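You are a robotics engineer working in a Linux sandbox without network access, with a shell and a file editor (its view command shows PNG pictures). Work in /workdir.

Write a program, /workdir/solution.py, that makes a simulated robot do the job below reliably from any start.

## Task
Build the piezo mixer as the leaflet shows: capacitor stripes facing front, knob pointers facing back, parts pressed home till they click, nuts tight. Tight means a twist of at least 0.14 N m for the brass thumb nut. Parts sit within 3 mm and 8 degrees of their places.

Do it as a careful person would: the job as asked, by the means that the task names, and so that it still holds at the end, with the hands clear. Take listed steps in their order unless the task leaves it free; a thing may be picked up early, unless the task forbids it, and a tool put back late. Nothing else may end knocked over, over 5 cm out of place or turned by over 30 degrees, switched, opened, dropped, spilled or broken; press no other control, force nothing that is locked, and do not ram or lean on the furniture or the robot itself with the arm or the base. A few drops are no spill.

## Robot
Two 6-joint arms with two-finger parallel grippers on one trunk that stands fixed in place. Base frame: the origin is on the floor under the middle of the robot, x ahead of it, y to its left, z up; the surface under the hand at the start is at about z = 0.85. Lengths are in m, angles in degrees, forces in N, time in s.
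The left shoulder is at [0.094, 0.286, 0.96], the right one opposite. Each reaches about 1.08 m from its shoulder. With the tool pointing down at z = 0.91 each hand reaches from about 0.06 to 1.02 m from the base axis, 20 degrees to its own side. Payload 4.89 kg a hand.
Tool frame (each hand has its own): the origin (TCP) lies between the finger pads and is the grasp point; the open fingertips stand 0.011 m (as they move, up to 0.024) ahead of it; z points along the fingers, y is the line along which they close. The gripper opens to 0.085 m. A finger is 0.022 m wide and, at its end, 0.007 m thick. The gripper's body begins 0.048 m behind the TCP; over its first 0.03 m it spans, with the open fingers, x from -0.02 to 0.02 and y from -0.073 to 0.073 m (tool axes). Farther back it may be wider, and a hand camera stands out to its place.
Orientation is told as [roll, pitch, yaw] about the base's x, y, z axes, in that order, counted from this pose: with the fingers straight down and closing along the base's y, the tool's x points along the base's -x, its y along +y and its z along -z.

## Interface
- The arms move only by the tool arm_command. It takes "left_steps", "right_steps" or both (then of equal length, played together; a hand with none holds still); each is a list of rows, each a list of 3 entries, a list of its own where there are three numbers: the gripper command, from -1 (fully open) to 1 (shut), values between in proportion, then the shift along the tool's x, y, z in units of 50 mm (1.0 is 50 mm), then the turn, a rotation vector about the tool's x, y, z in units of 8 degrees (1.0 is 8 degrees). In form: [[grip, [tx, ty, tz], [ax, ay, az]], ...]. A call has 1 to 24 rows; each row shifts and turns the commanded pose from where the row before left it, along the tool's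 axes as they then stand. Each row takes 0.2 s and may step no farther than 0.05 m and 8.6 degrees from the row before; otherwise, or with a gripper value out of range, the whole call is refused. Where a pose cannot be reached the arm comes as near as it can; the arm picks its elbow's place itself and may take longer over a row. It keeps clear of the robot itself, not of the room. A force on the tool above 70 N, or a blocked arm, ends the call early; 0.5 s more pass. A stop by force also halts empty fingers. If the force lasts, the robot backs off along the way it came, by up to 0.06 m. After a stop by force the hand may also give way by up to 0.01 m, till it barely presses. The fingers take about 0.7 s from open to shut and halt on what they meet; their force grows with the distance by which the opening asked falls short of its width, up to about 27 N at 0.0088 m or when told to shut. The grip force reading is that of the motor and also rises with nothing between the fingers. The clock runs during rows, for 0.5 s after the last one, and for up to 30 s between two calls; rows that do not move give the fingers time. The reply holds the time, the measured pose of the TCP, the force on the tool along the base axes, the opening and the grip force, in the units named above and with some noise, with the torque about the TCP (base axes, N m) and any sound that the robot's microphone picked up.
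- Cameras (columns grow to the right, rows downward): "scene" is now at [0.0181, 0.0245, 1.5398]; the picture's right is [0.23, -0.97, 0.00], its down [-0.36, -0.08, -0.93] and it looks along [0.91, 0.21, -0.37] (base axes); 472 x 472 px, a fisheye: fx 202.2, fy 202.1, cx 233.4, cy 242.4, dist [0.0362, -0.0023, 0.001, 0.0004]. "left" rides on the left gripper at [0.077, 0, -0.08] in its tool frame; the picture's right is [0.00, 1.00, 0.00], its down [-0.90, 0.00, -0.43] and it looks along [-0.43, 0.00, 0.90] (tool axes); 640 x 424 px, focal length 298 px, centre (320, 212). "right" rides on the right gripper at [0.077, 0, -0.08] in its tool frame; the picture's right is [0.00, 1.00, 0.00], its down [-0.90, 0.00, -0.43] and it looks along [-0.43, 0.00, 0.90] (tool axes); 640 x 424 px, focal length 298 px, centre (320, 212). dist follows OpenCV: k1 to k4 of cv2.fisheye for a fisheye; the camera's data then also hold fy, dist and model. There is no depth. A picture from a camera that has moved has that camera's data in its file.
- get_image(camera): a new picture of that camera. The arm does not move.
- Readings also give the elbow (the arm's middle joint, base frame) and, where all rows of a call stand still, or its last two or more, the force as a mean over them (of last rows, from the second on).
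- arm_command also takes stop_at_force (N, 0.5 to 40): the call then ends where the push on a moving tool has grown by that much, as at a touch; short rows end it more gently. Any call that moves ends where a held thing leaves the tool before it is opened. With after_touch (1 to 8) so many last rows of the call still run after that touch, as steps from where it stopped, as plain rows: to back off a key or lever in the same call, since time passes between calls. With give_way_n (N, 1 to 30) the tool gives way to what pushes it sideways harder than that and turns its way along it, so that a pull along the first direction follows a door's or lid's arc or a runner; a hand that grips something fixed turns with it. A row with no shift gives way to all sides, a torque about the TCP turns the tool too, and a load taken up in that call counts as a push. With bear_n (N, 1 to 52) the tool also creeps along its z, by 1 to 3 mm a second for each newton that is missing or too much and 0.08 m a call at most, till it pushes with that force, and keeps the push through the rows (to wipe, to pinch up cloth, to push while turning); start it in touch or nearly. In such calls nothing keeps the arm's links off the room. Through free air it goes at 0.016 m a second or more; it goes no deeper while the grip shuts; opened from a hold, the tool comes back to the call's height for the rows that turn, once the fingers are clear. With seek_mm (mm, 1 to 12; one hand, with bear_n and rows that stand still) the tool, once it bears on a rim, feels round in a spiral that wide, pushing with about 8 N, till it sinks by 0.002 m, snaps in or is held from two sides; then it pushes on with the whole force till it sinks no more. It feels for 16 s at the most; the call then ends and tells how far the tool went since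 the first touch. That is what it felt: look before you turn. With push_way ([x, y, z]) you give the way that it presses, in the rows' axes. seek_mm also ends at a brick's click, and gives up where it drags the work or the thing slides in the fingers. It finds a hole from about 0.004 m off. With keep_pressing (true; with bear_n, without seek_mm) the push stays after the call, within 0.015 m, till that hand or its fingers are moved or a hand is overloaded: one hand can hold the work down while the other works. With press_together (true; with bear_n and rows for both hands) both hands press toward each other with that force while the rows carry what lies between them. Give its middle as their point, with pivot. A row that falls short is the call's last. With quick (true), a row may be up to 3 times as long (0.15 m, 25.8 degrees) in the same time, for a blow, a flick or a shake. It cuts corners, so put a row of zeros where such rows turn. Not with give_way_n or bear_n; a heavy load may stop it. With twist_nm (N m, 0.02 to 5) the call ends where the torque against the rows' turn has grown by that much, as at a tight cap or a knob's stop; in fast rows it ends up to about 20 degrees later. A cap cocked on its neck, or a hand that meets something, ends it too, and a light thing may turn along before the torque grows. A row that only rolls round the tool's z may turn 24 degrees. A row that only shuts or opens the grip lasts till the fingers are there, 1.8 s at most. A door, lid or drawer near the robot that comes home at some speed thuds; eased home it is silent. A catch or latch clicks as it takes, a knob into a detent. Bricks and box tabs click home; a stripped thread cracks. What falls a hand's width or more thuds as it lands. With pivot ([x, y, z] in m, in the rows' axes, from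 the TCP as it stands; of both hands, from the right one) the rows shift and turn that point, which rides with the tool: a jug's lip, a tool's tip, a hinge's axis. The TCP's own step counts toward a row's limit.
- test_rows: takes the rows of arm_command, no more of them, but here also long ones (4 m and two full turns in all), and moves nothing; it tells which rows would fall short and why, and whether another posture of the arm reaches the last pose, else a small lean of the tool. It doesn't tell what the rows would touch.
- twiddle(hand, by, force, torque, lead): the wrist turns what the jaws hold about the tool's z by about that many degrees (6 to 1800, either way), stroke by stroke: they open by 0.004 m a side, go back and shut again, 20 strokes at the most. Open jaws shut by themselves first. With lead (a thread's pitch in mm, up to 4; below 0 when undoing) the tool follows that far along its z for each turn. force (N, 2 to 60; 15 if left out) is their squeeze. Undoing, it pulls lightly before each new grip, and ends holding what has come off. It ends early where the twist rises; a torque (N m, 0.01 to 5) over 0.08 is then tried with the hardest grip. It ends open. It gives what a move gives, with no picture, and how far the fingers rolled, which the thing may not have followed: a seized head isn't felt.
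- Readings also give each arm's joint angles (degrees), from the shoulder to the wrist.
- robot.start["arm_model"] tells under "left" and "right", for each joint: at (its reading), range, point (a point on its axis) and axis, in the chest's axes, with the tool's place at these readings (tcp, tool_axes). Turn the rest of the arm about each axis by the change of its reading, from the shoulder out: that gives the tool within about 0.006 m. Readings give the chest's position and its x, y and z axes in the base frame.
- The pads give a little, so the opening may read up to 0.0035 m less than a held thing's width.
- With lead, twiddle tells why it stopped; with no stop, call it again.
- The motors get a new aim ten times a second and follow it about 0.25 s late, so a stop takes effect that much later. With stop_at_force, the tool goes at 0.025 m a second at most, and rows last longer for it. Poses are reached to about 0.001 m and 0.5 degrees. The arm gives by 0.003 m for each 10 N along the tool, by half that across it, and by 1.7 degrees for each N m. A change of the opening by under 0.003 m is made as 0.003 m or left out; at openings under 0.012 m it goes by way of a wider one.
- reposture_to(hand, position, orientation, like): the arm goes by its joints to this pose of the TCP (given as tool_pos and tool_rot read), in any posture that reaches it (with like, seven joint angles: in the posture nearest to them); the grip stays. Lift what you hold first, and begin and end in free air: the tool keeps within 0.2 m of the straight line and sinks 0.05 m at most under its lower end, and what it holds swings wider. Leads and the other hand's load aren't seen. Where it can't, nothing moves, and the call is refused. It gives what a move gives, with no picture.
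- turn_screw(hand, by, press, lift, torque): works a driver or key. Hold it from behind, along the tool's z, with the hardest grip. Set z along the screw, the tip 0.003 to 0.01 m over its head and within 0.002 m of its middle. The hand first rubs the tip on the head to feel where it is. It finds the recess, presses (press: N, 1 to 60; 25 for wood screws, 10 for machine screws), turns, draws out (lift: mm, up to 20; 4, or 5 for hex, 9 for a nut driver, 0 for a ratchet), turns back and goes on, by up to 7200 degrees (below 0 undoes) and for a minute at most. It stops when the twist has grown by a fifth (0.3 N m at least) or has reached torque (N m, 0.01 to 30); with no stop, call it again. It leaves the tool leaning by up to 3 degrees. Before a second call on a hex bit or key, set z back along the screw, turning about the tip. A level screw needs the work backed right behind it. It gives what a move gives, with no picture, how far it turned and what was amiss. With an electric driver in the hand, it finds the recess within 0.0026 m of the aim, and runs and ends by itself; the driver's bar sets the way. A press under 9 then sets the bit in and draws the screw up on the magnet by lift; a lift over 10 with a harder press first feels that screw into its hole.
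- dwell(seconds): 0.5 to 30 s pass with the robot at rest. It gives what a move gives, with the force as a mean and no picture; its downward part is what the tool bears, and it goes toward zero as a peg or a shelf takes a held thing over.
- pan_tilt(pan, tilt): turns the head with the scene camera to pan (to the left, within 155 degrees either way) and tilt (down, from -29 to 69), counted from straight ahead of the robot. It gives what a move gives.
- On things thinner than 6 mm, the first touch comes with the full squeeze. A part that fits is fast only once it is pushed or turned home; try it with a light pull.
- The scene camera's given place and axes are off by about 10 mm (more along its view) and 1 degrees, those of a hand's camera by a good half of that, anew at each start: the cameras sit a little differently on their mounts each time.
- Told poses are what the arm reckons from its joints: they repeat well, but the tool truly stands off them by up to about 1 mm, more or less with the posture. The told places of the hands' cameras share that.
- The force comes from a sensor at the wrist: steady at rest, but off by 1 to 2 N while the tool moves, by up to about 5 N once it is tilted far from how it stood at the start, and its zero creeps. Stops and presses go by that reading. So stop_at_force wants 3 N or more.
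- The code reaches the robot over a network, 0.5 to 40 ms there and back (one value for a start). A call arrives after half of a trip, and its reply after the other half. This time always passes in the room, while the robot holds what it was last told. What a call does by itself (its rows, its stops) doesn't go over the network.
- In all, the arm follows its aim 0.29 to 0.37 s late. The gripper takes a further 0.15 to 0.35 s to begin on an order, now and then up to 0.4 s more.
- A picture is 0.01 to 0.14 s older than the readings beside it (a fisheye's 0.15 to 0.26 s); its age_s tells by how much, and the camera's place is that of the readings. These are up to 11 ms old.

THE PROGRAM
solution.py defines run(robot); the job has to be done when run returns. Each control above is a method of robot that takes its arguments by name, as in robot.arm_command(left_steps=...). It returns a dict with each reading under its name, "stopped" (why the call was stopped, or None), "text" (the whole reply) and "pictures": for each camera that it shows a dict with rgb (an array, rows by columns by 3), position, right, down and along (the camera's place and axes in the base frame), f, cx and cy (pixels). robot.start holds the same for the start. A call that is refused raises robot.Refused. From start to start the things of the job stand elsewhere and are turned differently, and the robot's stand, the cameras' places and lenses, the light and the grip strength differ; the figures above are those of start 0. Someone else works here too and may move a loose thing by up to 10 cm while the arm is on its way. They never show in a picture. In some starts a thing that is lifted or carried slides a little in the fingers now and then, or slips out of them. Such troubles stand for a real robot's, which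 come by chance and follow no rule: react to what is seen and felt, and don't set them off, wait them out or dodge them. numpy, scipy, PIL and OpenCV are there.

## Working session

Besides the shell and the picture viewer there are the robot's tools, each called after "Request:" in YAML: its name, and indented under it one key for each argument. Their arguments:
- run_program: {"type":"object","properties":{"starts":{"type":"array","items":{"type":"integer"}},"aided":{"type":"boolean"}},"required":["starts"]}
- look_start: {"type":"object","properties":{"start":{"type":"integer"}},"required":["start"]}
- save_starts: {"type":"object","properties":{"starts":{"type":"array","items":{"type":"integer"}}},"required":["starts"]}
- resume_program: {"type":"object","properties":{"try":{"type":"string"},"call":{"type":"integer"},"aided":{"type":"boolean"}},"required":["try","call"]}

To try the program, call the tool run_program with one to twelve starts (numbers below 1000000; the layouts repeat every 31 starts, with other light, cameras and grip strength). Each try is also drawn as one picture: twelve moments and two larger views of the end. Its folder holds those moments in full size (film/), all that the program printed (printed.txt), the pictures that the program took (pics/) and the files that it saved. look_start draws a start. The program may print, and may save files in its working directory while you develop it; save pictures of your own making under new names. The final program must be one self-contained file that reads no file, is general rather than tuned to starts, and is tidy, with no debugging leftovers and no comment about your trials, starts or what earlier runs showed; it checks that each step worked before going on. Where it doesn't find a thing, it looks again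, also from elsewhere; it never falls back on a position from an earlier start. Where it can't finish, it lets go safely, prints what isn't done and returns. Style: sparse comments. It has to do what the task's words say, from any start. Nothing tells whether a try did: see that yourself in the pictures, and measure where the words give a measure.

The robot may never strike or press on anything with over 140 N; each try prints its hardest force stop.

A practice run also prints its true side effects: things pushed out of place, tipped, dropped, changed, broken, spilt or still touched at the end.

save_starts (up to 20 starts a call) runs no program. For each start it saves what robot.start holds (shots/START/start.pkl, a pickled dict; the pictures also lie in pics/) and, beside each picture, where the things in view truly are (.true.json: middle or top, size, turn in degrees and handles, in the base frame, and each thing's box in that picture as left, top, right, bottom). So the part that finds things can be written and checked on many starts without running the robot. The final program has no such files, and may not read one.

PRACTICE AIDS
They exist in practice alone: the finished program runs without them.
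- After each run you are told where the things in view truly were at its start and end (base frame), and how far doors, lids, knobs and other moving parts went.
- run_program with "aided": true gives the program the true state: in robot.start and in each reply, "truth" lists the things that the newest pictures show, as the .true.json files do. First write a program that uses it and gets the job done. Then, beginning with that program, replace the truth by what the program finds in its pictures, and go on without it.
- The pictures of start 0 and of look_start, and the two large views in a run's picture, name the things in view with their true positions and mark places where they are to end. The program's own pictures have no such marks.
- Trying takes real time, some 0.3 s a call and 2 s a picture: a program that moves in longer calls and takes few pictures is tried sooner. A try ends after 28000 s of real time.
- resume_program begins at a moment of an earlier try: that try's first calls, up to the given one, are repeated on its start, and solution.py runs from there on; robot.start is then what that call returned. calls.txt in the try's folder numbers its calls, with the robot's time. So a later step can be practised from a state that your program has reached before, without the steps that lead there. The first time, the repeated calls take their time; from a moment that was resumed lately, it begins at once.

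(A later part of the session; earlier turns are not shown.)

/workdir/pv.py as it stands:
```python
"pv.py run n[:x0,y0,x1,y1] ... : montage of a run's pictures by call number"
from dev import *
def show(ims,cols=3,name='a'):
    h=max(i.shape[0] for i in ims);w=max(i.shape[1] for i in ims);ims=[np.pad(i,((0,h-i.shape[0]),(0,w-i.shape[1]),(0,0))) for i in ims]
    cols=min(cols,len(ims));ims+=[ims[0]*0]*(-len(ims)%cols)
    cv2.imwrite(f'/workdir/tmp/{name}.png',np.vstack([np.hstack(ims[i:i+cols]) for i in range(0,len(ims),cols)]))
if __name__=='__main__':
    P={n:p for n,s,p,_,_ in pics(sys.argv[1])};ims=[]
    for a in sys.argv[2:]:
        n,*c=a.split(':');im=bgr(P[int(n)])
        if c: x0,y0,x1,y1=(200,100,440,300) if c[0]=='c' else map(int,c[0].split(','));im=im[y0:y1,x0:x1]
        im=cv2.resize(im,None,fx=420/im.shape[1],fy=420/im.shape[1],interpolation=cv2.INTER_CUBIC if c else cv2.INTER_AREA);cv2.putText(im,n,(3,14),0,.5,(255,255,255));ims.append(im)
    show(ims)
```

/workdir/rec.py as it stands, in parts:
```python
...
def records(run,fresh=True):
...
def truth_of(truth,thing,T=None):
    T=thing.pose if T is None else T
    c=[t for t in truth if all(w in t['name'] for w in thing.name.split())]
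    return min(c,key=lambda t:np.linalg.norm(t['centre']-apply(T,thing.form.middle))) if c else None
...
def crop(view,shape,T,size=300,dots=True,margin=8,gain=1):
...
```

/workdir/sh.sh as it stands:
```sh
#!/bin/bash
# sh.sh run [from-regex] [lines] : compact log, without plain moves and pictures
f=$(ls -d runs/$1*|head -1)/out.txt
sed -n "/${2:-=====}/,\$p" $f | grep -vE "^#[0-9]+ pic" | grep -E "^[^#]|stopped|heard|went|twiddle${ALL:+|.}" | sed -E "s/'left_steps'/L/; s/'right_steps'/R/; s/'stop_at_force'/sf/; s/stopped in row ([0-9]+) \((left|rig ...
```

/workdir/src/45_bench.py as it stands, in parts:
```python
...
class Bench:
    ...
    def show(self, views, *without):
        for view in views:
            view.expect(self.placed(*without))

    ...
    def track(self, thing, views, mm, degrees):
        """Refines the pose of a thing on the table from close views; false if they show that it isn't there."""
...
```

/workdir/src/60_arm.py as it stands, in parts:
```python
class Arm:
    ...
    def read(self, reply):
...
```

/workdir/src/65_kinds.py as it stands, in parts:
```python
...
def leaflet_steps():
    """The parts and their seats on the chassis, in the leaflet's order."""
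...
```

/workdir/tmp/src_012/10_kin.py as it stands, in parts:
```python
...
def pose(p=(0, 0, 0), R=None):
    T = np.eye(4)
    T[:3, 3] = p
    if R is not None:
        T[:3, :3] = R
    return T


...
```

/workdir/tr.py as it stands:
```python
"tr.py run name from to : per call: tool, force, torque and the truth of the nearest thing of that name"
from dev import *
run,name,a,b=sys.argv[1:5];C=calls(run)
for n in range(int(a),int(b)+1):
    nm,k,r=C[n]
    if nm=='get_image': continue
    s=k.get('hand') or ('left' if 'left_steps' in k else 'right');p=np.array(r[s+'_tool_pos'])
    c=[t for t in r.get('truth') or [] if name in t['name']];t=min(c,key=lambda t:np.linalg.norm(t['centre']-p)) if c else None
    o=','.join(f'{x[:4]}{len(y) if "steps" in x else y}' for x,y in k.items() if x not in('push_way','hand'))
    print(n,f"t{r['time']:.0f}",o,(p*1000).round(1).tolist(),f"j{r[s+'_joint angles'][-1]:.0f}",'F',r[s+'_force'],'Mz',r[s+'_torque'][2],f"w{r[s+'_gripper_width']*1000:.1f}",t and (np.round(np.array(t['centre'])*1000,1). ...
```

```bash
cd /workdir && for s in 0 1 3 4; do echo "-- $s"; cat runs/013_start$s/printed.txt | head -3; grep -E "TROUBLE|DOUBT|SLID|tapped" runs/013_start$s/out.txt | cut -c1-130; done; W=140 bash sh.sh 013_start0 "===== yellow knob" 22
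```

```text
-- 0
real 2353 cpu 118 from 21:34:16
  SLID battery [-0.3  0.   1.3  0.   3.4 -0. ] f0.85 l1.35 E[ 1.   0.  -1.7] tilt 4/0 yaw -0.1
  SLID capacitor [ 0.9  0.1 -1.5 -0.3  9.1  1.3] f0.65 l0.89 E[ 1.6  0.1 -1.8] tilt 10/16 yaw 6.4
  SLID capacitor [ 1.5 -0.  -0.3 -0.1  3.5  1.3] f0.73 l1.02 E[ 1.1  0.2 -1.4] tilt 3/6 yaw 4.5
  SLID capacitor [ 0.5  0.  -2.1 -0.1  2.   1.7] f0.75 l0.14 E[ 0.9  0.1 -1.5] tilt 4/4 yaw 4.7
  SLID module [-1.  -0.   1.  -0.  -0.8 -0. ] f0.69 l1.83 E[-0.2 -0.1 -1.4] tilt 1/0 yaw -0.3
TROUBLE the yellow card met something above its seat
  SLID yellow card [-0.6  0.1  1.8  0.   2.4  0. ] f0.79 l1.32 E[ 0.7 -0.7 -0.5] tilt 45/45 yaw -0.5
TROUBLE the nut sits askew in the fingers
-- 1
real 2206 cpu 102 from 21:34:16
  SLID battery [ 1.1 -0.   4.9 -0.   2.1  0. ] f0.62 l0.60 E[0.9 1.4 0.8] tilt 2/3 yaw -0.1
  SLID module [-1.4 -0.1  1.  -0.  -1.4  0. ] f0.78 l1.84 E[-0.1  3.1 -1.8] tilt 2/0 yaw 0.6
  SLID green card [0.5 0.  1.8 0.  3.9 0. ] f0.74 l0.66 E[ 2.7 -0.1 -0.5] tilt 94/94 yaw -2.2
TROUBLE the nut slipped out of the fingers
-- 3
real 2284 cpu 124 from 21:34:16
TROUBLE the capacitor slipped out of the fingers
TROUBLE the module sits askew in the fingers
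TROUBLE the module slipped out of the fingers
  SLID module [-0.9  0.1  1.3 -0.  -1.   0.1] f0.84 l1.91 E[ 1.2  1.6 -1.8] tilt 1/0 yaw 0.4
TROUBLE the red card slipped out of the fingers
  SLID red card [-0.9 -0.2  1.8 -0.   0.7  0. ] f0.69 l0.93 E[-0.1  0.  -0.3] tilt 91/90 yaw -85.5
  SLID nut [ 0.1 -0.   5.3 -0.   1.2 -0. ] f0.83 l1.64 E[ 0.2 -0.2 -0.1] tilt 1/0 yaw 0.0
-- 4
real 2130 cpu 102 from 21:34:16
  SLID battery [ 0.2  0.   1.6 -0.   3.4  0. ] f0.75 l1.44 E[-0.3 -0.  -1.9] tilt 3/0 yaw 0.0
  SLID module [-1.2 -0.   1.3  0.  -1.4 -0. ] f0.86 l1.53 E[ 1.1 -0.9 -1.6] tilt 1/0 yaw 1.1
===== yellow knob cpu 103
plan yellow knob True [('left', (0.5), ([0 , 0 , 27.3, 0 , 0 , -10 ]))]
 track yellow knob [-0.9 2.1 0 0 0 -4.7] f0.78 l1.54 851 E[-0.5 -0.2 -0.2] tilt 0/0 yaw 0.6
 track yellow knob [0.1 0 0 0 0 -0.9] f0.76 l1.49 1535 E[-0.4 -0.3 -0.2] tilt 0/0 yaw -0.3
 held yellow knob [-0.3 0 -0.1 0 0 0 ] f0.74 l1.47 E[-0.6 -0.4 -0.1] tilt 0/0 yaw -0.5
 alt [0.3 0 -1 0 -0.1 -0.6] 0.03
 held yellow knob [-0.1 0 0 0 0 -0.4] f0.79 l1.46 E[-0.1 1 0.2] tilt 0/0 yaw -0.2
 alt [0.1 -0.1 -0.4 0 -0.1 -1.3] 0.00
 track chassis [0.7 0.8 0 0 0 -0.1] f0.71 l1.73 53548 E[0.9 0.7 -0.1] tilt 0/0 yaw -0.0
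 held yellow knob [0 0 0 0 0 -0.3] f0.81 l1.41 E[0.3 0.8 -0.2] tilt 0/0 yaw 0.5
 alt [0.3 0 -0.2 0 0.4 -0.4] -0.01
 track chassis [-0.1 -0.2 0 0 0 0 ] f0.69 l1.69 59340 E[0.8 0.4 -0.1] tilt 0/0 yaw -0.0
#678 t1318.6 {L: 8, sf: 5} p[0.5961, 0.1376, 0.9412] F[-0.9, 1.7, 1.3] w19.2 g27.2 STOP@8
 touched [0 -0.1 0.7 -0.1 -0.4 -0.1] E[0.4 1 -0.5] tilt 0/0 yaw -0.1
#679 t1321.3 {L: 10, 'bear_n': 21.976} p[0.5965, 0.1375, 0.9377] F[-4.5, 1.6, 21.8] w19.2 g27.0 heard: snap
 pressed True [0.3 -0.1 -2.8 0.1 -0.2 -0.2] E[0.7 0.9 -3 ] tilt 0/0 yaw -2.2
 track chassis [0 0 0 0 0 0] f0.71 l1.75 72187 E[0.9 0.5 -0.1] tilt 0/0 yaw -0.0
 seated yellow knob [-0.1 -0.2 -0.3 0 0 -136.5] f0.69 l1.39 E[0.5 0.5 -0.5] tilt 0/0 yaw -149.5
#687 t1332.2 {L: 19, 'twist_nm': 0.2} p[0.597, 0.1382, 0.9382] F[-1.0, 2.2, 0.0] w19.2 g27.0 the torque grew by the amount asked
 track chassis [0 -0.1 0 0 0 0 ] f0.71 l1.75 71714 E[0.8 0.4 -0.1] tilt 0/0 yaw 0.0
 seated yellow knob [-0.1 -0.3 -0.2 0 0 -131.3] f0.67 l1.37 E[0.5 0.3 -0.4] tilt 0/0 yaw -149.3
#695 t1343.5 {L: 18, 'twist_nm': 0.2} p[0.5964, 0.1375, 0.9373] F[-0.6, 2.5, 0.4] w19.2 g26.8 the torque grew by the amount asked
```

```bash
cd /workdir && export OMP_NUM_THREADS=1 PYTHONPATH=/workdir:$PYTHONPATH; for s in 0 1 3 4; do echo "-- $s"; sed -n '/===== red knob/,$p' runs/013_start$s/out.txt | grep -E "touched|pressed|seated" | sed -E 's/ +/ /g; s/\[ /[/g; s/-0\. /0 /g; s/\. / /g' | cut -c1-110; done; W=150 bash sh.sh 013_start0 "===== black knob" 22
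```

```text
-- 0
 touched [0.2 0 0.8 -0.1 -0.3 0.5] E[0.3 0.2 -0.4] tilt 0/0 yaw -0.5
 pressed True [0.1 -0.2 -3.2 -0.1 -0.5 0.5] E[0.1 0 -3.4] tilt 1/0 yaw 0.5
 seated red knob [0.3 -0.2 -0.5 0 0 0 ] f0.81 l0.75 E[0.3 0.1 -0.6] tilt 0/0 yaw 0.0
 touched [0 -0.1 0.7 -0.1 -0.4 -0.1] E[0.4 1 -0.5] tilt 0/0 yaw -0.1
 pressed True [0.3 -0.1 -2.8 0.1 -0.2 -0.2] E[0.7 0.9 -3 ] tilt 0/0 yaw -2.2
 seated yellow knob [-0.1 -0.2 -0.3 0 0 -136.5] f0.69 l1.39 E[0.5 0.5 -0.5] tilt 0/0 yaw -149.5
 seated yellow knob [-0.1 -0.3 -0.2 0 0 -131.3] f0.67 l1.37 E[0.5 0.3 -0.4] tilt 0/0 yaw -149.3
 seated yellow knob [0 -0.3 -0.4 0 0 0.1] f0.65 l1.38 E[0.6 0.8 -0.5] tilt 0/0 yaw -24.9
 touched [-0.1 -0.3 0.7 0 0.3 -0.2] E[-0.3 -0.5 -0.5] tilt 0/0 yaw -0.2
 pressed True [0.2 -0.2 -1.7 0.1 0 -0.2] E[0 -0.4 -1.9] tilt 0/0 yaw 0.8
 seated green knob [0.3 -0.1 -0.8 0 0 -1 ] f0.68 l1.10 E[-0.1 -0.2 -0.9] tilt 0/0 yaw -0.2
 touched [0.1 0.2 1 0 0.2 0.1] E[0.5 1 -0.1] tilt 0/0 yaw -0.0
 pressed True [1 -0.2 -4.9 0 -0.2 0 ] E[1.3 0.6 -5 ] tilt 0/0 yaw -0.1
 seated blue knob [0 0 -0.3 0 0 0.6] f0.81 l0.91 E[0.5 0.9 -0.4] tilt 0/0 yaw 0.5
 touched [0.3 -0.5 1 0.5 -0.3 -0.1] E[-0.2 0.7 -0.2] tilt 1/1 yaw -0.1
 pressed True [0.3 -0.6 -3.1 0.6 -0.5 -0.2] E[0.8 0.5 -3.3] tilt 1/0 yaw 6.8
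 seated black knob [0 0.1 -0.8 0 0 -3.9] f0.80 l1.13 E[-0.3 1 -1 ] tilt 0/0 yaw 3.1
-- 1
 touched [0 0.3 0.3 0 0.2 -0.1] E[1 1 -0.8] tilt 0/0 yaw -0.0
 pressed True [0.3 -0.2 -3.9 -0.1 0 -0.2] E[0.3 0.6 -4 ] tilt 0/0 yaw -6.1
 seated red knob [0.3 0.3 -0.5 0 0 6.1] f0.75 l0.96 E[0.5 1.1 -0.6] tilt 0/0 yaw 0.3
 seated red knob [0.3 0.3 -0.2 0 0 0.4] f0.75 l0.97 E[0.4 1.1 -0.3] tilt 0/0 yaw 0.5
 touched [0.3 0.7 0.4 -0.1 -0.1 -0.1] E[1.5 2.1 -0.6] tilt 0/0 yaw 0.1
 pressed True [0.4 0.4 -3.5 -0.2 -0.4 -0.1] E[0.6 1.9 -3.5] tilt 0/0 yaw -4.9
 seated yellow knob [0.1 0 -0.3 0 0 -135.9] f0.63 l1.25 E[0.6 1.1 -0.3] tilt 0/0 yaw -151.6
 seated yellow knob [0.1 0 -0.2 0 0 -127.8] f0.63 l1.27 E[0.7 1.3 -0.3] tilt 0/0 yaw -150.6
 seated yellow knob [0.1 0 -0.3 0 0 -115.7] f0.61 l1.32 E[1.2 1.3 -0.3] tilt 0/0 yaw -143.5
 touched [0 0.6 4.6 0.4 -0.1 0.2] E[0.4 0 -0.4] tilt 0/1 yaw 0.2
 pressed True [0.2 0.4 -5.2 0.6 -0.5 0.2] E[0.6 -0.2 -5.2] tilt 1/0 yaw 3.2
 seated green knob [0.1 0.4 -0.5 0 0 -2.4] f0.74 l1.15 E[0.7 -0.2 -0.6] tilt 0/0 yaw 0.6
 touched [0.2 0.2 0.6 0 -0.4 -0.1] E[1.4 1.5 -0.4] tilt 0/0 yaw 1.2
 pressed True [0.8 0.2 -4.2 0 -0.5 -0.1] E[2 1.5 -4.2] tilt 0/0 yaw 1.2
 seated blue knob [0.1 0.3 0 0 0 -0.5] f0.72 l1.17 E[1.4 1.6 -0.1] tilt 0/0 yaw 0.8
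 touched [-0.7 0.1 0.4 0.1 -0.4 -0.2] E[-0.8 2.4 -0.7] tilt 0/0 yaw -0.0
 pressed True [0.3 -0.4 -4.8 0 -0.7 -0.2] E[0.1 2 -4.9] tilt 1/0 yaw -5.0
 seated black knob [-0.2 0.2 -0.5 0 0 3.4] f0.77 l0.98 E[0 2.3 -0.6] tilt 0/0 yaw -1.4
-- 3
 touched [-0.2 0 0.6 -0.3 -0.1 0.2] E[0.3 -0.5 -0.4] tilt 0/0 yaw -1.0
 pressed True [0.4 -0.4 -2.5 -0.6 -0.5 0.1] E[0.9 -0.8 -2.6] tilt 1/0 yaw -4.1
 seated red knob [0.1 0.2 -0.5 0 0 2.6] f0.80 l1.34 E[0.5 -0.2 -0.6] tilt 0/0 yaw -1.7
 touched [-0.1 0.4 0.7 -0.3 0.3 -0.1] E[-0.1 0.1 -0.4] tilt 0/0 yaw 0.7
 pressed True [-0.4 0 -1.6 -0.3 -0.1 -0.1] E[0.6 -0.3 -1.7] tilt 0/0 yaw 2.7
 seated yellow knob [0 0.4 -0.4 0 0 8.8] f0.76 l0.94 E[0.6 -0.1 -0.4] tilt 0/0 yaw 0.7
 seated yellow knob [0 0.2 -0.3 0 0 -0.3] f0.75 l0.86 E[0.7 -0.1 -0.3] tilt 0/0 yaw -0.5
 touched [-0.4 0.8 8.1 0.3 0.2 -0.5] E[1.5 1.3 0.1] tilt 0/0 yaw 1.3
 pressed True [-0.2 0.8 -0.6 0.3 -0.5 -0.4] E[1.5 1.3 -0.7] tilt 1/0 yaw 1.3
 seated green knob [-0.3 -0.3 -0.3 0 0 -2.1] f0.80 l1.38 E[1.2 1.3 -0.3] tilt 0/0 yaw 0.6
 touched [0.4 -0.3 0.3 -0.1 -0.1 0 ] E[1.2 -0.5 -0.8] tilt 0/0 yaw -0.3
 pressed True [0.4 -0.5 -1.4 0 -0.4 -0.1] E[1.2 -0.7 -1.5] tilt 0/0 yaw -1.4
 seated blue knob [-0.2 0 0.2 0 0 0.9] f0.80 l0.95 E[0.8 -0.1 0.2] tilt 0/0 yaw -0.4
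 touched [0 -0.2 0.8 -0.4 -0.2 -0.4] E[1 -0.9 -0.2] tilt 0/1 yaw 0.0
 pressed True [0.5 -0.4 -4.3 -0.8 -1.2 -0.4] E[1.3 -1.1 -4.3] tilt 2/0 yaw 3.0
 seated black knob [-0.5 0 -0.6 0 0 -3.3] f0.81 l1.35 E[1.3 -1 -0.7] tilt 0/0 yaw 0.3
-- 4
 touched [-0.1 0.1 0.5 -0.1 0.1 0.3] E[-1.3 -0.3 -0.5] tilt 0/0 yaw -1.0
 pressed True [0.1 0.4 -4 0 -0.1 0.4] E[-0.1 0 -4 ] tilt 0/0 yaw -10.9
 seated red knob [0.1 0.5 0.2 0 0 1.1] f0.74 l0.19 E[0.1 0.1 0.2] tilt 0/0 yaw -10.1
 touched [-0.1 -0.2 0.4 -0.1 -0.2 -0.2] E[-0.9 -0.5 -0.6] tilt 0/1 yaw -2.4
 pressed True [-0.2 0.4 -3.3 0.2 -0.4 -0.2] E[-0.1 0.1 -3.3] tilt 0/0 yaw -9.4
 seated yellow knob [0 0.5 0 0 0 1.5] f0.67 l0.65 E[0 0.2 0 ] tilt 0/0 yaw -18.8
 touched [0.1 -0.6 0.4 -0.1 0.4 0 ] E[-0.5 -1.4 -0.6] tilt 0/0 yaw -1.2
 pressed True [-0.2 -0.2 -3.9 0 0.1 0 ] E[-0.9 -1.1 -3.9] tilt 0/0 yaw -2.2
 seated green knob [0.1 0.1 0.1 0 0 1.3] f0.80 l0.89 E[-0.5 -0.8 0.1] tilt 0/0 yaw -0.9
 touched [0 0.6 0.5 -0.2 0.4 -0.2] E[0.2 0.5 -0.5] tilt 0/0 yaw -0.6
 pressed True [0.2 1 -4.2 0 0.1 -0.2] E[0.4 0.8 -4.2] tilt 0/0 yaw -2.6
 seated blue knob [0.1 0 0 0 0 1 ] f0.80 l0.78 E[0 0.1 0 ] tilt 0/0 yaw -1.2
 touched [0.6 0 8.5 0 -0.2 -0.3] E[2 0 -0.5] tilt 0/1 yaw 1.5
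 pressed True [0.9 -0.2 -1.3 -0.7 -0.1 0 ] E[1.4 -0.1 -1.3] tilt 1/0 yaw 2.8
 seated black knob [0.2 0 -0.2 0 0 -1.6] f0.80 l1.07 E[0.5 0 -0.2] tilt 0/0 yaw 1.2
===== black knob cpu 115
plan black knob True [('left', (3.3), ([0.8, -4.8, 28.9, -0.4, 2.5, -9.7]))]
 track black knob [-0.4 0.5 0 0 0 -4.6] f0.84 l1.85 1719 E[1 -0.4 -0.2] tilt 0/0 yaw -0.2
 track black knob [-0.4 1 0 0 0 0 ] f0.82 l1.87 2795 E[0.6 0.6 -0.2] tilt 0/0 yaw -0.2
 held black knob [0 0.1 0 0 0 -0.2] f0.82 l1.80 E[0.6 -0.3 -0.2] tilt 0/0 yaw -0.4
 alt [-0.1 0.1 0.3 -0.1 0.2 -0.4] 0.01
 held black knob [0 0 0 0 0 0] f0.82 l1.18 E[0.4 0.8 -0.1] tilt 0/0 yaw -0.1
 alt [-0.4 0 0.7 -0.1 0.4 -0.4] 0.04
 track chassis [-0.3 1 0 0 0 0 ] f0.59 l1.64 66837 E[0.6 1.1 -0.1] tilt 0/0 yaw -0.1
 held black knob [0 0 0 0 0 0] f0.83 l1.25 E[0.3 0.6 -0.4] tilt 0/0 yaw -0.1
 alt [-0.4 0 0.7 -0.1 0.3 -0.4] 0.03
 track chassis [0 -0.3 0 0 0 0.1] f0.58 l1.57 69781 E[0.6 0.8 -0.1] tilt 0/0 yaw -0.0
#763 t1450.8 {L: 8, sf: 5} p[0.7153, 0.1367, 0.9427] F[-0.8, 2.4, 1.4] w27.6 g27.2 STOP@8
 touched [0.3 -0.5 1 0.5 -0.3 -0.1] E[-0.2 0.7 -0.2] tilt 1/1 yaw -0.1
#764 t1453.5 {L: 10, 'bear_n': 21.812} p[0.7152, 0.1365, 0.9386] F[-2.5, 2.2, 20.6] w26.8 g26.8 heard: snap
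 pressed True [0.3 -0.6 -3.1 0.6 -0.5 -0.2] E[0.8 0.5 -3.3] tilt 1/0 yaw 6.8
 track chassis [0 -0.3 0 0 0 0 ] f0.60 l1.62 74815 E[0.6 0.6 -0.1] tilt 0/0 yaw -0.0
 seated black knob [0 0.1 -0.8 0 0 -3.9] f0.80 l1.13 E[-0.3 1 -1 ] tilt 0/0 yaw 3.1
```

```bash
cd /workdir && export OMP_NUM_THREADS=1 PYTHONPATH=/workdir:$PYTHONPATH; f() { n=$(sed -n "/===== $2 knob/,\$p" runs/013_start$1/out.txt | grep -m1 -B1 touched | head -1 | sed 's/#\([0-9]*\).*/\1/'); echo "-- $1 $2"; python tr.py 013_start$1 "$2 level" $n $((n+$3)) | cut -c1-150; }; f 4 red 3; f 4 yellow 3; f 1 red 12; f 0 yellow 12
```

```text
-- 4 red
582 t1114 left8,stop5 [681.7, 344.9, 941.1] j-147 F [0.0, 0.3, 1.3] Mz 0.04 w19.5 ([683.0, 345.0, 922.0], -151.0, 0) , as far along as the tool got 
583 t1117 left10,bear24.927999999999997 [681.8, 345.2, 936.6] j-147 F [-4.4, 0.4, 24.0] Mz 0.05 w19.1 ([682.0, 345.0, 921.0], -141.0, 0)  snap
584 t1119 left1 [681.8, 345.2, 936.6] j-147 F [0.2, 0.3, 0.7] Mz 0.05 w26.5 ([682.0, 345.0, 921.0], -141.0, 0)  
585 t1121 left1,stop8 [681.8, 345.2, 949.7] j-147 F [0.5, 0.1, 0.2] Mz 0.02 w26.5 ([682.0, 345.0, 921.0], -141.0, 0)  
-- 4 yellow
605 t1146 left8,stop5 [649.9, 327.8, 940.3] j-135 F [0.4, 0.1, 1.6] Mz 0.04 w19.5 ([651.0, 328.0, 922.0], -139.0, 1) , as far along as the tool got 
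606 t1149 left10,bear24.517999999999997 [649.7, 328.3, 936.6] j-135 F [-6.0, 2.6, 23.4] Mz 0.01 w19.1 ([650.0, 328.0, 921.0], -132.0, 0)  snap
607 t1152 left1 [649.7, 328.3, 936.6] j-135 F [0.5, 0.2, 0.3] Mz 0.03 w26.5 ([650.0, 328.0, 921.0], -132.0, 0)  
608 t1154 left1,stop8 [650.2, 328.0, 950.3] j-135 F [0.2, 0.5, -0.2] Mz 0.02 w26.5 ([650.0, 328.0, 921.0], -132.0, 0)  
-- 1 red
564 t1104 left8,stop5 [487.2, 214.0, 940.6] j-69 F [0.3, -0.5, 1.3] Mz 0.02 w19.6 ([486.0, 213.0, 922.0], 23.0, 0) , as far along as the tool got 
565 t1107 left10,bear27 [487.4, 213.6, 936.4] j-69 F [-6.2, -1.3, 27.4] Mz 0.03 w19.1 ([487.0, 213.0, 921.0], 29.0, 0)  snap
566 t1109 left1 [488.2, 213.9, 936.5] j-69 F [-0.7, 0.0, 0.1] Mz 0.02 w26.5 ([487.0, 213.0, 921.0], 29.0, 0)  
567 t1111 left1,stop8 [487.4, 213.4, 950.1] j-69 F [-0.1, -0.3, -0.5] Mz 0.01 w26.5 ([487.0, 213.0, 921.0], 29.0, 0)  
568 t1112 left1 [487.3, 213.5, 969.7] j-69 F [0.1, -0.7, -0.1] Mz -0.01 w85.1 ([487.0, 213.0, 921.0], 29.0, 0)  
570 t1115 left1,stop8 [488.4, 214.1, 957.0] j-69 F [-0.1, 0.3, 0.3] Mz 0.01 w26.5 ([487.0, 213.0, 921.0], 29.0, 0)  
571 t1117 left7,stop6 [488.3, 214.3, 936.3] j-69 F [0.2, -0.2, 0.3] Mz 0.03 w26.5 ([487.0, 213.0, 921.0], 29.0, 0)  
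572 t1118 left1 [487.4, 214.1, 936.5] j-69 F [-3.3, -0.4, 1.2] Mz 0.01 w19.1 ([487.0, 213.0, 921.0], 29.0, 0)  
573 t1119 left1,twis0.2 [487.5, 214.1, 936.5] j-75 F [-3.3, -1.2, 1.2] Mz 0.05 w19.1 ([487.0, 213.0, 921.0], 23.0, 0)  
574 t1121 left1 [488.3, 214.5, 936.7] j-75 F [0.3, -0.2, 0.2] Mz 0.02 w26.5 ([487.0, 213.0, 921.0], 23.0, 0)  
575 t1123 left1,stop8 [487.6, 214.4, 961.1] j-75 F [-0.1, -0.2, -0.1] Mz 0.0 w26.5 ([487.0, 213.0, 921.0], 23.0, 0)  
576 t1124 left1 [488.2, 214.1, 969.4] j-75 F [0.2, 0.3, -0.2] Mz 0.0 w84.9 ([487.0, 213.0, 921.0], 23.0, 0)  
-- 0 yellow
678 t1319 left8,stop5 [596.1, 137.6, 941.2] j62 F [-0.9, 1.7, 1.3] Mz 0.02 w19.2 ([596.0, 137.0, 922.0], 8.0, 0) , as far along as the tool got 
679 t1321 left10,bear21.976 [596.5, 137.5, 937.7] j62 F [-4.5, 1.6, 21.8] Mz -0.01 w19.2 ([596.0, 137.0, 921.0], 10.0, 0)  snap
680 t1323 left1 [596.5, 137.5, 937.6] j62 F [-0.7, 2.2, 0.3] Mz 0.01 w26.4 ([596.0, 137.0, 921.0], 10.0, 0)  
681 t1325 left1,stop8 [596.0, 137.7, 954.0] j62 F [-0.4, 2.5, -0.4] Mz 0.01 w26.4 ([596.0, 137.0, 921.0], 10.0, 0)  
682 t1326 left1 [596.1, 137.8, 969.2] j62 F [-0.6, 1.7, 0.0] Mz 0.0 w85.2 ([596.0, 137.0, 921.0], 10.0, 0)  
684 t1328 left1,stop8 [596.2, 137.6, 957.4] j62 F [-0.8, 2.8, 0.5] Mz 0.0 w26.8 ([596.0, 137.0, 921.0], 10.0, 0)  
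685 t1330 left7,stop6 [597.4, 137.8, 938.2] j62 F [-0.8, 1.9, 0.0] Mz 0.0 w26.8 ([596.0, 137.0, 921.0], 10.0, 0)  
686 t1331 left1 [597.0, 138.1, 938.2] j62 F [-2.2, 3.7, 0.5] Mz 0.01 w19.2 ([596.0, 137.0, 921.0], 10.0, 0)  
687 t1332 left19,twis0.2 [597.0, 138.2, 938.2] j66 F [-1.0, 2.2, 0.0] Mz 0.05 w19.2 ([596.0, 137.0, 921.0], 15.0, 0) d pose is now the measured one 
688 t1334 left1 [597.0, 138.2, 938.2] j66 F [-0.7, 2.1, 0.0] Mz 0.03 w26.4 ([596.0, 137.0, 921.0], 15.0, 0)  
689 t1335 left1,stop8 [596.7, 138.1, 963.0] j66 F [-1.0, 2.1, -0.1] Mz -0.02 w26.4 ([596.0, 137.0, 921.0], 15.0, 0)  
690 t1337 left1 [596.6, 137.9, 969.1] j66 F [-1.1, 2.3, 0.2] Mz -0.01 w85.2 ([596.0, 137.0, 921.0], 15.0, 0)  
```

```bash
cd /workdir && export OMP_NUM_THREADS=1 PYTHONPATH=/workdir:$PYTHONPATH; cat > tmp/k5.py <<'EOF'
from rec import *
K={k.name:(k,s) for k,s in leaflet_steps()}
def seated(runs):
  for run in runs:
    out=open(f'runs/{run}/out.txt').read().split('\n');pic=None;want={}
    for l in out:
        if ' pic ' in l: pic=int(l[1:].split()[0])
        if l.startswith('  seated') and 'knob' in l: want[pic]=' '.join(l.split()[1:3])
    for n,name,b,args,truth,tn in records(run):
        if n in want and tn=='chassis':
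            a=args();m=a[0];v=a[1][0];b.track(*a);k,seat=K[want[n]];t=next(t for t in b.things if t.name==k.name);b.show([v],t)
            T=m.pose@seat;yield run,n,v,k.form,T,truth_of(truth,t,T)
if __name__=='__main__':
    ims=[]
    for run,n,v,form,T,t in seated(['013_start0','013_start1','013_start4','013_start3']):
        if len(ims)<24: ims.append(crop(v,form.shape,T,200,dots=False))
    show(ims,6)
EOF
python tmp/k5.py
```

```text
(no output)
```

View /workdir/tmp/a.png

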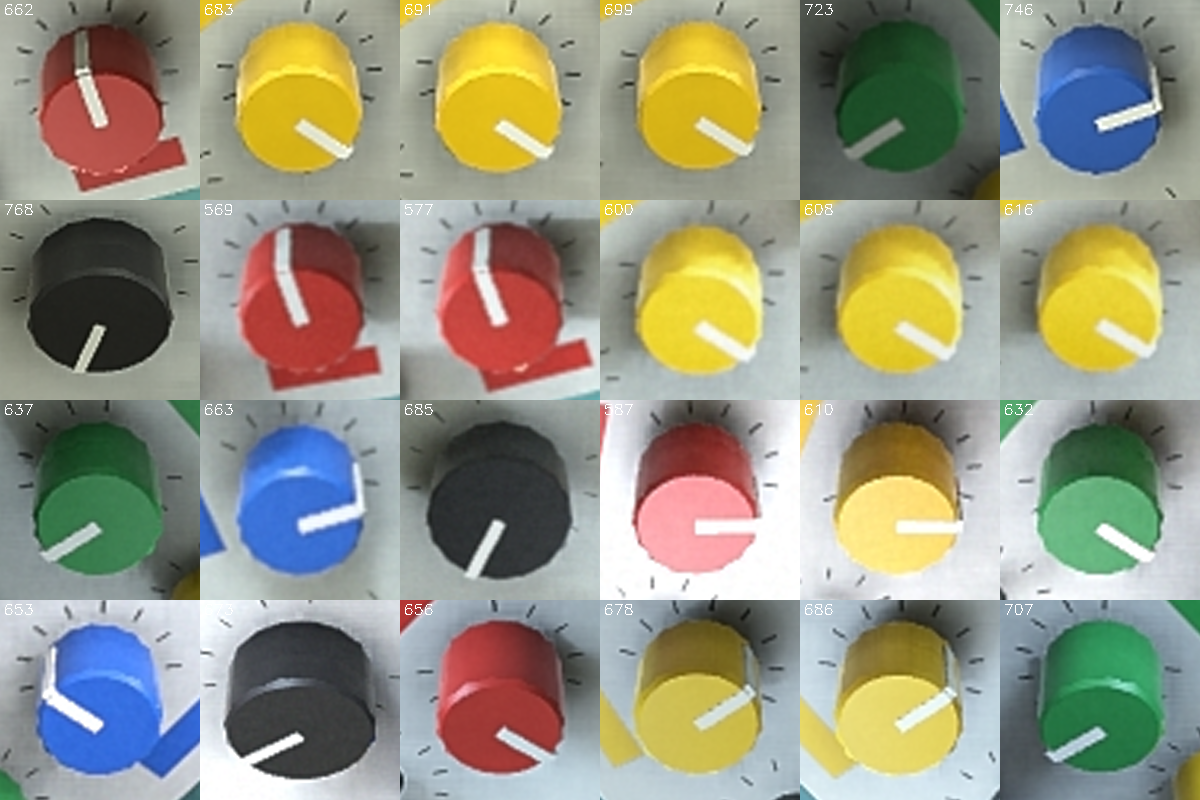

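```bash
cd /workdir && c() { grep -B$3 -A$4 -m1 "$2" runs/013_start$1/out.txt | grep -v "alt \|^found" | sed -E "s/'left_steps'/L/; s/'right_steps'/R/; s/'stop_at_force'/sf/; s/ r[0-9.]+ //; s/-0\. /0 /g; s/\. / /g; s/ +/ /g; s/\[ /[/g; s/np.float64//g" | cut -c1-150; echo; }; c 0 "TROUBLE the yellow" 14 2; c 0 "TROUBLE the nut" 12 1; c 3 "TROUBLE the module sits" 10 1;  c 3 "TROUBLE the capacitor" 14 1
```

```text
#221 t425.8 {L: 15} p[0.3994, 0.3796, 1.3496] F[0.3, 1.1, -0.1] w52.8 g0.0
#222 t426.8 {R: 2} p[0.4378, -0.0019, 0.9761] F[1.4, 1.4, 0.6] w12.0 g26.6
#223 t430.3 {R: 14} p[0.5994, 0.1816, 0.9886] F[-0.2, -0.1, 1.0] w12.0 g26.9
#224 pic right r0.9
 held yellow card [0.1 0 0 0 0 0 ] f0.63 l0.71 E[0.3 -3 4 ] tilt 0/0 yaw -0.3
 track chassis [0.2 0 0 0 0 0 ] f0.71 l1.51 94927 E[0.2 -0.7 0 ] tilt 0/0 yaw 0.0
#225 t434.0 {R: 3, sf: 6} p[0.5992, 0.1819, 0.9282] F[-0.2, 0.2, 1.6] w12.0 g26.8
#226 pic right r1.3
 held yellow card [0.1 0 0 0 0 0 ] f0.63 l0.63 E[0 -2.7 3.6] tilt 0/0 yaw 0.2
 track chassis [0 0.2 0 0 0 0 ] f0.67 l1.36 154903 E[0.2 -0.4 0 ] tilt 0/0 yaw 0.0
#227 t435.8 {R: 1, sf: 6} p[0.5998, 0.1827, 0.9252] F[-0.7, 0.1, 2.1] w12.0 g26.4 stopped in row 1 (right hand): the force on the tool changed by as m
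TROUBLE the yellow card met something above its seat
#228 t437.2 {L: 1, sf: 10} p[0.3993, 0.3798, 1.37] F[-0.2, 1.4, 0.1] w52.8 g0.1
#229 t438.1 {L: 1} p[0.3996, 0.3797, 1.35] F[0.3, 0.9, 0.7] w52.8 g0.0

#560 t1098.7 {L: 5} p[0.6928, 0.0672, 0.9691] F[-1.2, 1.7, 0.4] w31.2 g0.1
#561 pic left r0.8
 track nut [-1 1 0 0 0 0.] f0.91 l1.81 718 E[-0.5 -0.4 0 ] tilt 0/0 yaw 0.0
#562 t1101.9 {L: 2, sf: 8} p[0.6917, 0.0687, 0.9111] F[-0.8, 1.6, 0.9] w31.2 g0.0
#563 pic left r0.8
 track nut [0.1 0.3 0 0 0 0 ] f0.90 l1.78 910 E[-0.4 -0.1 0 ] tilt 0/0 yaw 0.0
#564 t1103.7 {L: 1, sf: 8} p[0.6915, 0.0688, 0.8867] F[-1.0, 1.7, 0.6] w31.2 g0.0
#565 t1105.2 {L: 4, sf: 6} p[0.6914, 0.0685, 0.8763] F[-1.0, 1.9, 0.1] w31.2 g0.0
#566 t1106.5 {L: 1} p[0.6914, 0.0685, 0.8763] F[-0.8, 2.0, 0.1] w19.9 g26.7
#567 pic left r0.8
 held nut [0 0 0 0 0 0.] f0.00 l0.00 E[0.4 -0.1 0 ] tilt 0/0 yaw 0.0
TROUBLE the nut sits askew in the fingers
#568 t1108.1 {R: 1, sf: 10} p[0.3507, -0.3802, 1.1007] F[-1.0, 0.2, 0.4] w85.2 g0.1

#144 t274.2 {L: 4, sf: 6} p[0.762, 0.5519, 0.8782] F[0.1, -0.3, -0.4] w38.5 g0.1
#145 t275.6 {L: 1} p[0.7618, 0.5521, 0.8773] F[0.2, -0.3, -0.7] w28.0 g30.0
#146 pic left r0.7
 held module [-0.8 0 -0.1 0 0.1 0 ] f0.73 l1.76 E[-0.8 0.6 0.2] tilt 0/0 yaw 0.1
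#147 t277.2 {L: 4} p[0.7617, 0.5521, 0.9714] F[-0.3, -0.5, -1.0] w28.0 g30.1
#148 t281.3 {L: 17} p[0.445, 0.0197, 0.9674] F[-0.2, 0.2, -1.1] w25.5 g1.5
#149 pic left r0.8
 held module [0.3 0 0 0 0 0 ] f0.19 l-1.49 E[0.4 0.3 68.1] tilt 0/1 yaw 0.1
TROUBLE the module sits askew in the fingers
#150 t281.9 {R: 1, sf: 10} p[0.3509, -0.3794, 1.0807] F[0.0, 0.2, -0.1] w35.2 g0.0 stopped in row 1 (left hand): the held thing left the tool; the com

#76 t148.9 {R: 1, sf: 6} p[0.4562, -0.0277, 0.9796] F[-0.1, 0.9, -2.3] w36.0 g0.0
#77 pic right r1.4
 offered [-0.1 0.2 -0.1 0 0.2 -0.2] f0.76 l1.07 E[0 -0.8 1.1] tilt 45/46 yaw 2.5
#78 t150.1 {R: 1, sf: 6} p[0.4562, -0.0226, 0.9717] F[-0.1, 0.5, -2.8] w36.0 g0.0
#79 t151.9 {R: 1, sf: 6} p[0.4534, -0.0073, 0.9518] F[0.0, 0.7, -2.6] w36.0 g0.0
#80 t153.2 {R: 1} p[0.4535, -0.0074, 0.9519] F[0.7, 0.2, -2.4] w22.0 g30.1
#81 t154.4 {L: 1} p[0.4519, 0.0299, 0.9331] F[-0.3, -0.1, 0.5] w35.2 g0.2
#82 t157.6 {L: 3, sf: 8} p[0.452, 0.0716, 0.9759] F[-0.8, -0.5, -0.2] w35.2 g0.0
#83 pic right r1.4
 held capacitor [0.1 0 0 0 0 0.2] f0.73 l0.69 E[0.9 -0.8 1.1] tilt 45/46 yaw 2.2
#84 t161.4 {L: 15} p[0.398, 0.3702, 1.3503] F[-0.6, -0.1, 0.0] w35.2 g0.1
#85 t162.3 {R: 1} p[0.4533, -0.0073, 0.9794] F[-0.3, 0.9, -3.3] w22.0 g29.4
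#86 t163.6 {R: 20} p[0.5281, 0.0142, 0.9948] F[-0.3, 0.7, -2.6] w0.0 g24.5 heard: thud stopped in row 4 (right hand): the held thing left the tool; th
TROUBLE the capacitor slipped out of the fingers
#87 t165.1 {L: 1, sf: 10} p[0.3983, 0.37, 1.3698] F[-0.1, -0.2, 0.1] w35.2 g0.0
```

```bash
cd /workdir && W=120 bash sh.sh 013_start0 "===== yellow card" 32 | tail -22; for s in 0 1 3 4; do grep -E "offered" runs/013_start$s/out.txt | sed -E 's/ +/ /g; s/\[ /[/g; s/-0\. /0 /g; s/\. / /g; s/ offered .* f/f/' | awk 'NR%2==0' | cut -c1-60 | tr '\n' '|'; echo; done
```

```text
 held yellow card [0.3 0.1 0 0 0 0.1] f0.69 l1.17 E[-1.5 -4.2 2.4] tilt 45/45 yaw -0.2
 alt [0.2 0.1 1 0 0.9 0.1] 0.04
 held yellow card [0.1 0 0 0 0 0 ] f0.63 l0.71 E[0.3 -3 4 ] tilt 0/0 yaw -0.3
 alt [0.2 0 0.2 0 0.7 0 ] 0.01
 track chassis [0.2 0 0 0 0 0 ] f0.71 l1.51 94927 E[0.2 -0.7 0 ] tilt 0/0 yaw 0.0
 held yellow card [0.1 0 0 0 0 0 ] f0.63 l0.63 E[0 -2.7 3.6] tilt 0/0 yaw 0.2
 alt [-0.5 0 0.1 0 -2 0 ] 0.03
 track chassis [0 0.2 0 0 0 0 ] f0.67 l1.36 154903 E[0.2 -0.4 0 ] tilt 0/0 yaw 0.0
#227 t435.8 {R: 1, sf: 6} p[0.5998, 0.1827, 0.9252] F[-0.7, 0.1, 2.1] w12.0 g26.4 STOP@1
TROUBLE the yellow card met something above its seat
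#233 t449.2 {R: 13, sf: 4} p[0.4407, 0.0311, 0.8984] F[-0.4, 0.1, 1.5] w12.0 g26.7 STOP@7
found yellow card [451.7 31.7 855.8] [-10 0 0] True 1.77 E[-0.3 -1.3 -0.2] tilt 90/90 yaw 0.0
found yellow card [452.2 32.3 855.8] [-10 0 0] True 1.6 E[0.2 -0.7 -0.2] tilt 90/90 yaw -0.1
plan yellow card True [('left', (0.6), ([-19 , 0 , 15.7, 10 , 0 , 0 ])), ('right', (6.9), ([0 , 0 , 37.2, 0 , 0 , -10 ])
 track yellow card [0.5 -0.3 0 0 0 0.3] f0.79 l1.74 2997 E[0.7 -0.9 -0.2] tilt 90/90 yaw 0.1
 track yellow card [-0.4 0.6 0 0 0 0 ] f0.80 l1.46 5454 E[0.3 -0.3 -0.2] tilt 90/90 yaw 0.1
 held yellow card [0 0 0 0 0 -0] f0.82 l1.26 E[0.2 -0.2 -0.2] tilt 90/90 yaw 21.1
 alt [-0.5 0 0.9 0 -1 -0.1] 0.03
 held yellow card [-0.2 0.1 0 0 0 0 ] f0.67 l0.59 E[0.6 0.2 -0.4] tilt 45/45 yaw 0.2
 alt [-0.7 0 0.8 0 0.3 0 ] 0.06
 offered [-0.7 -2 1 0 0 0 ] f0.70 l1.01 E[0 -1.7 0.6] tilt 45/45 yaw 0.2
 offered [-0.3 -0.2 0.3 0 0 0 ] f0.76 l1.10 E[-0.4 -2 0.9] tilt 45/45 yaw 0.2
f0.68 l0.17 E[-0.4 -0.7 0 ] tilt 45/45 yaw -1.6|f0.77 l1.16 E[-0.6 -0.8 -0.3] tilt 45/45 yaw -0.0|f0.76 l1.04 E[-1.3 -4.2 2.4] tilt 45/45 yaw -0.1|f0.76 l1.10 E[-0.4 -2 0.9] tilt 45/45 yaw 0.2|f0.86 l1.05 E[1 -0.8 -0.7] tilt 45/45 yaw -0.4|f0.77 l1.14 E[-0.6 -0.9 -0.7] tilt 30/30 yaw -0.2|
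f0.75 l1.15 E[0.3 -1 -0.2] tilt 45/45 yaw 0.5|f0.81 l1.08 E[0.1 -0.7 0.3] tilt 45/45 yaw 0.9|f0.77 l1.13 E[0.4 -0.2 -0.2] tilt 45/45 yaw 0.1|f0.76 l1.00 E[-0.2 2.1 1.6] tilt 45/45 yaw 0.1|
f0.76 l1.07 E[0 -0.8 1.1] tilt 45/46 yaw 2.5|f0.74 l-0.87 E[0.6 0.5 0.5] tilt 45/45 yaw 2.9|f0.83 l1.04 E[0.5 -0.2 -0.3] tilt 45/45 yaw -0.0|f0.79 l1.01 E[0.4 -0.8 0.3] tilt 45/45 yaw -0.0|f0.79 l1.11 E[0.8 -0.3 0.9] tilt 45/45 yaw 0.4|f0.78 l0.96 E[-1.5 2 1.8] tilt 45/45 yaw -0.1|
f0.84 l1.05 E[0.3 0.4 0.9] tilt 45/45 yaw 0.1|f0.81 l1.07 E[0 -0.2 0.9] tilt 45/45 yaw -0.3|f0.77 l1.05 E[0.7 -0.8 -0.7] tilt 45/45 yaw -0.0|f0.80 l1.05 E[0 0.4 0.6] tilt 45/45 yaw 0.2|
```

```bash
cd /workdir && ls && wc -l src/*
```

```text
ba.py
build.py
dev.py
ed.py
ev.py
evall.sh
exp
fake.py
fitcol.py
fitpar.py
ld.py
mkb.py
mont.py
pics
pt.py
pv.py
rec.py
runs
sh.sh
shots
show.sh
solution.py
src
start0
tmp
tr.py
truth.py
  124 src/10_kin.py
   74 src/15_colour.py
  153 src/20_shape.py
  120 src/25_parts.py
  196 src/30_fit.py
  172 src/40_find.py
  187 src/45_bench.py
   93 src/50_room.py
  118 src/55_grasp.py
   96 src/60_arm.py
   55 src/65_kinds.py
   87 src/70_route.py
  473 src/80_job.py
 1948 total
```

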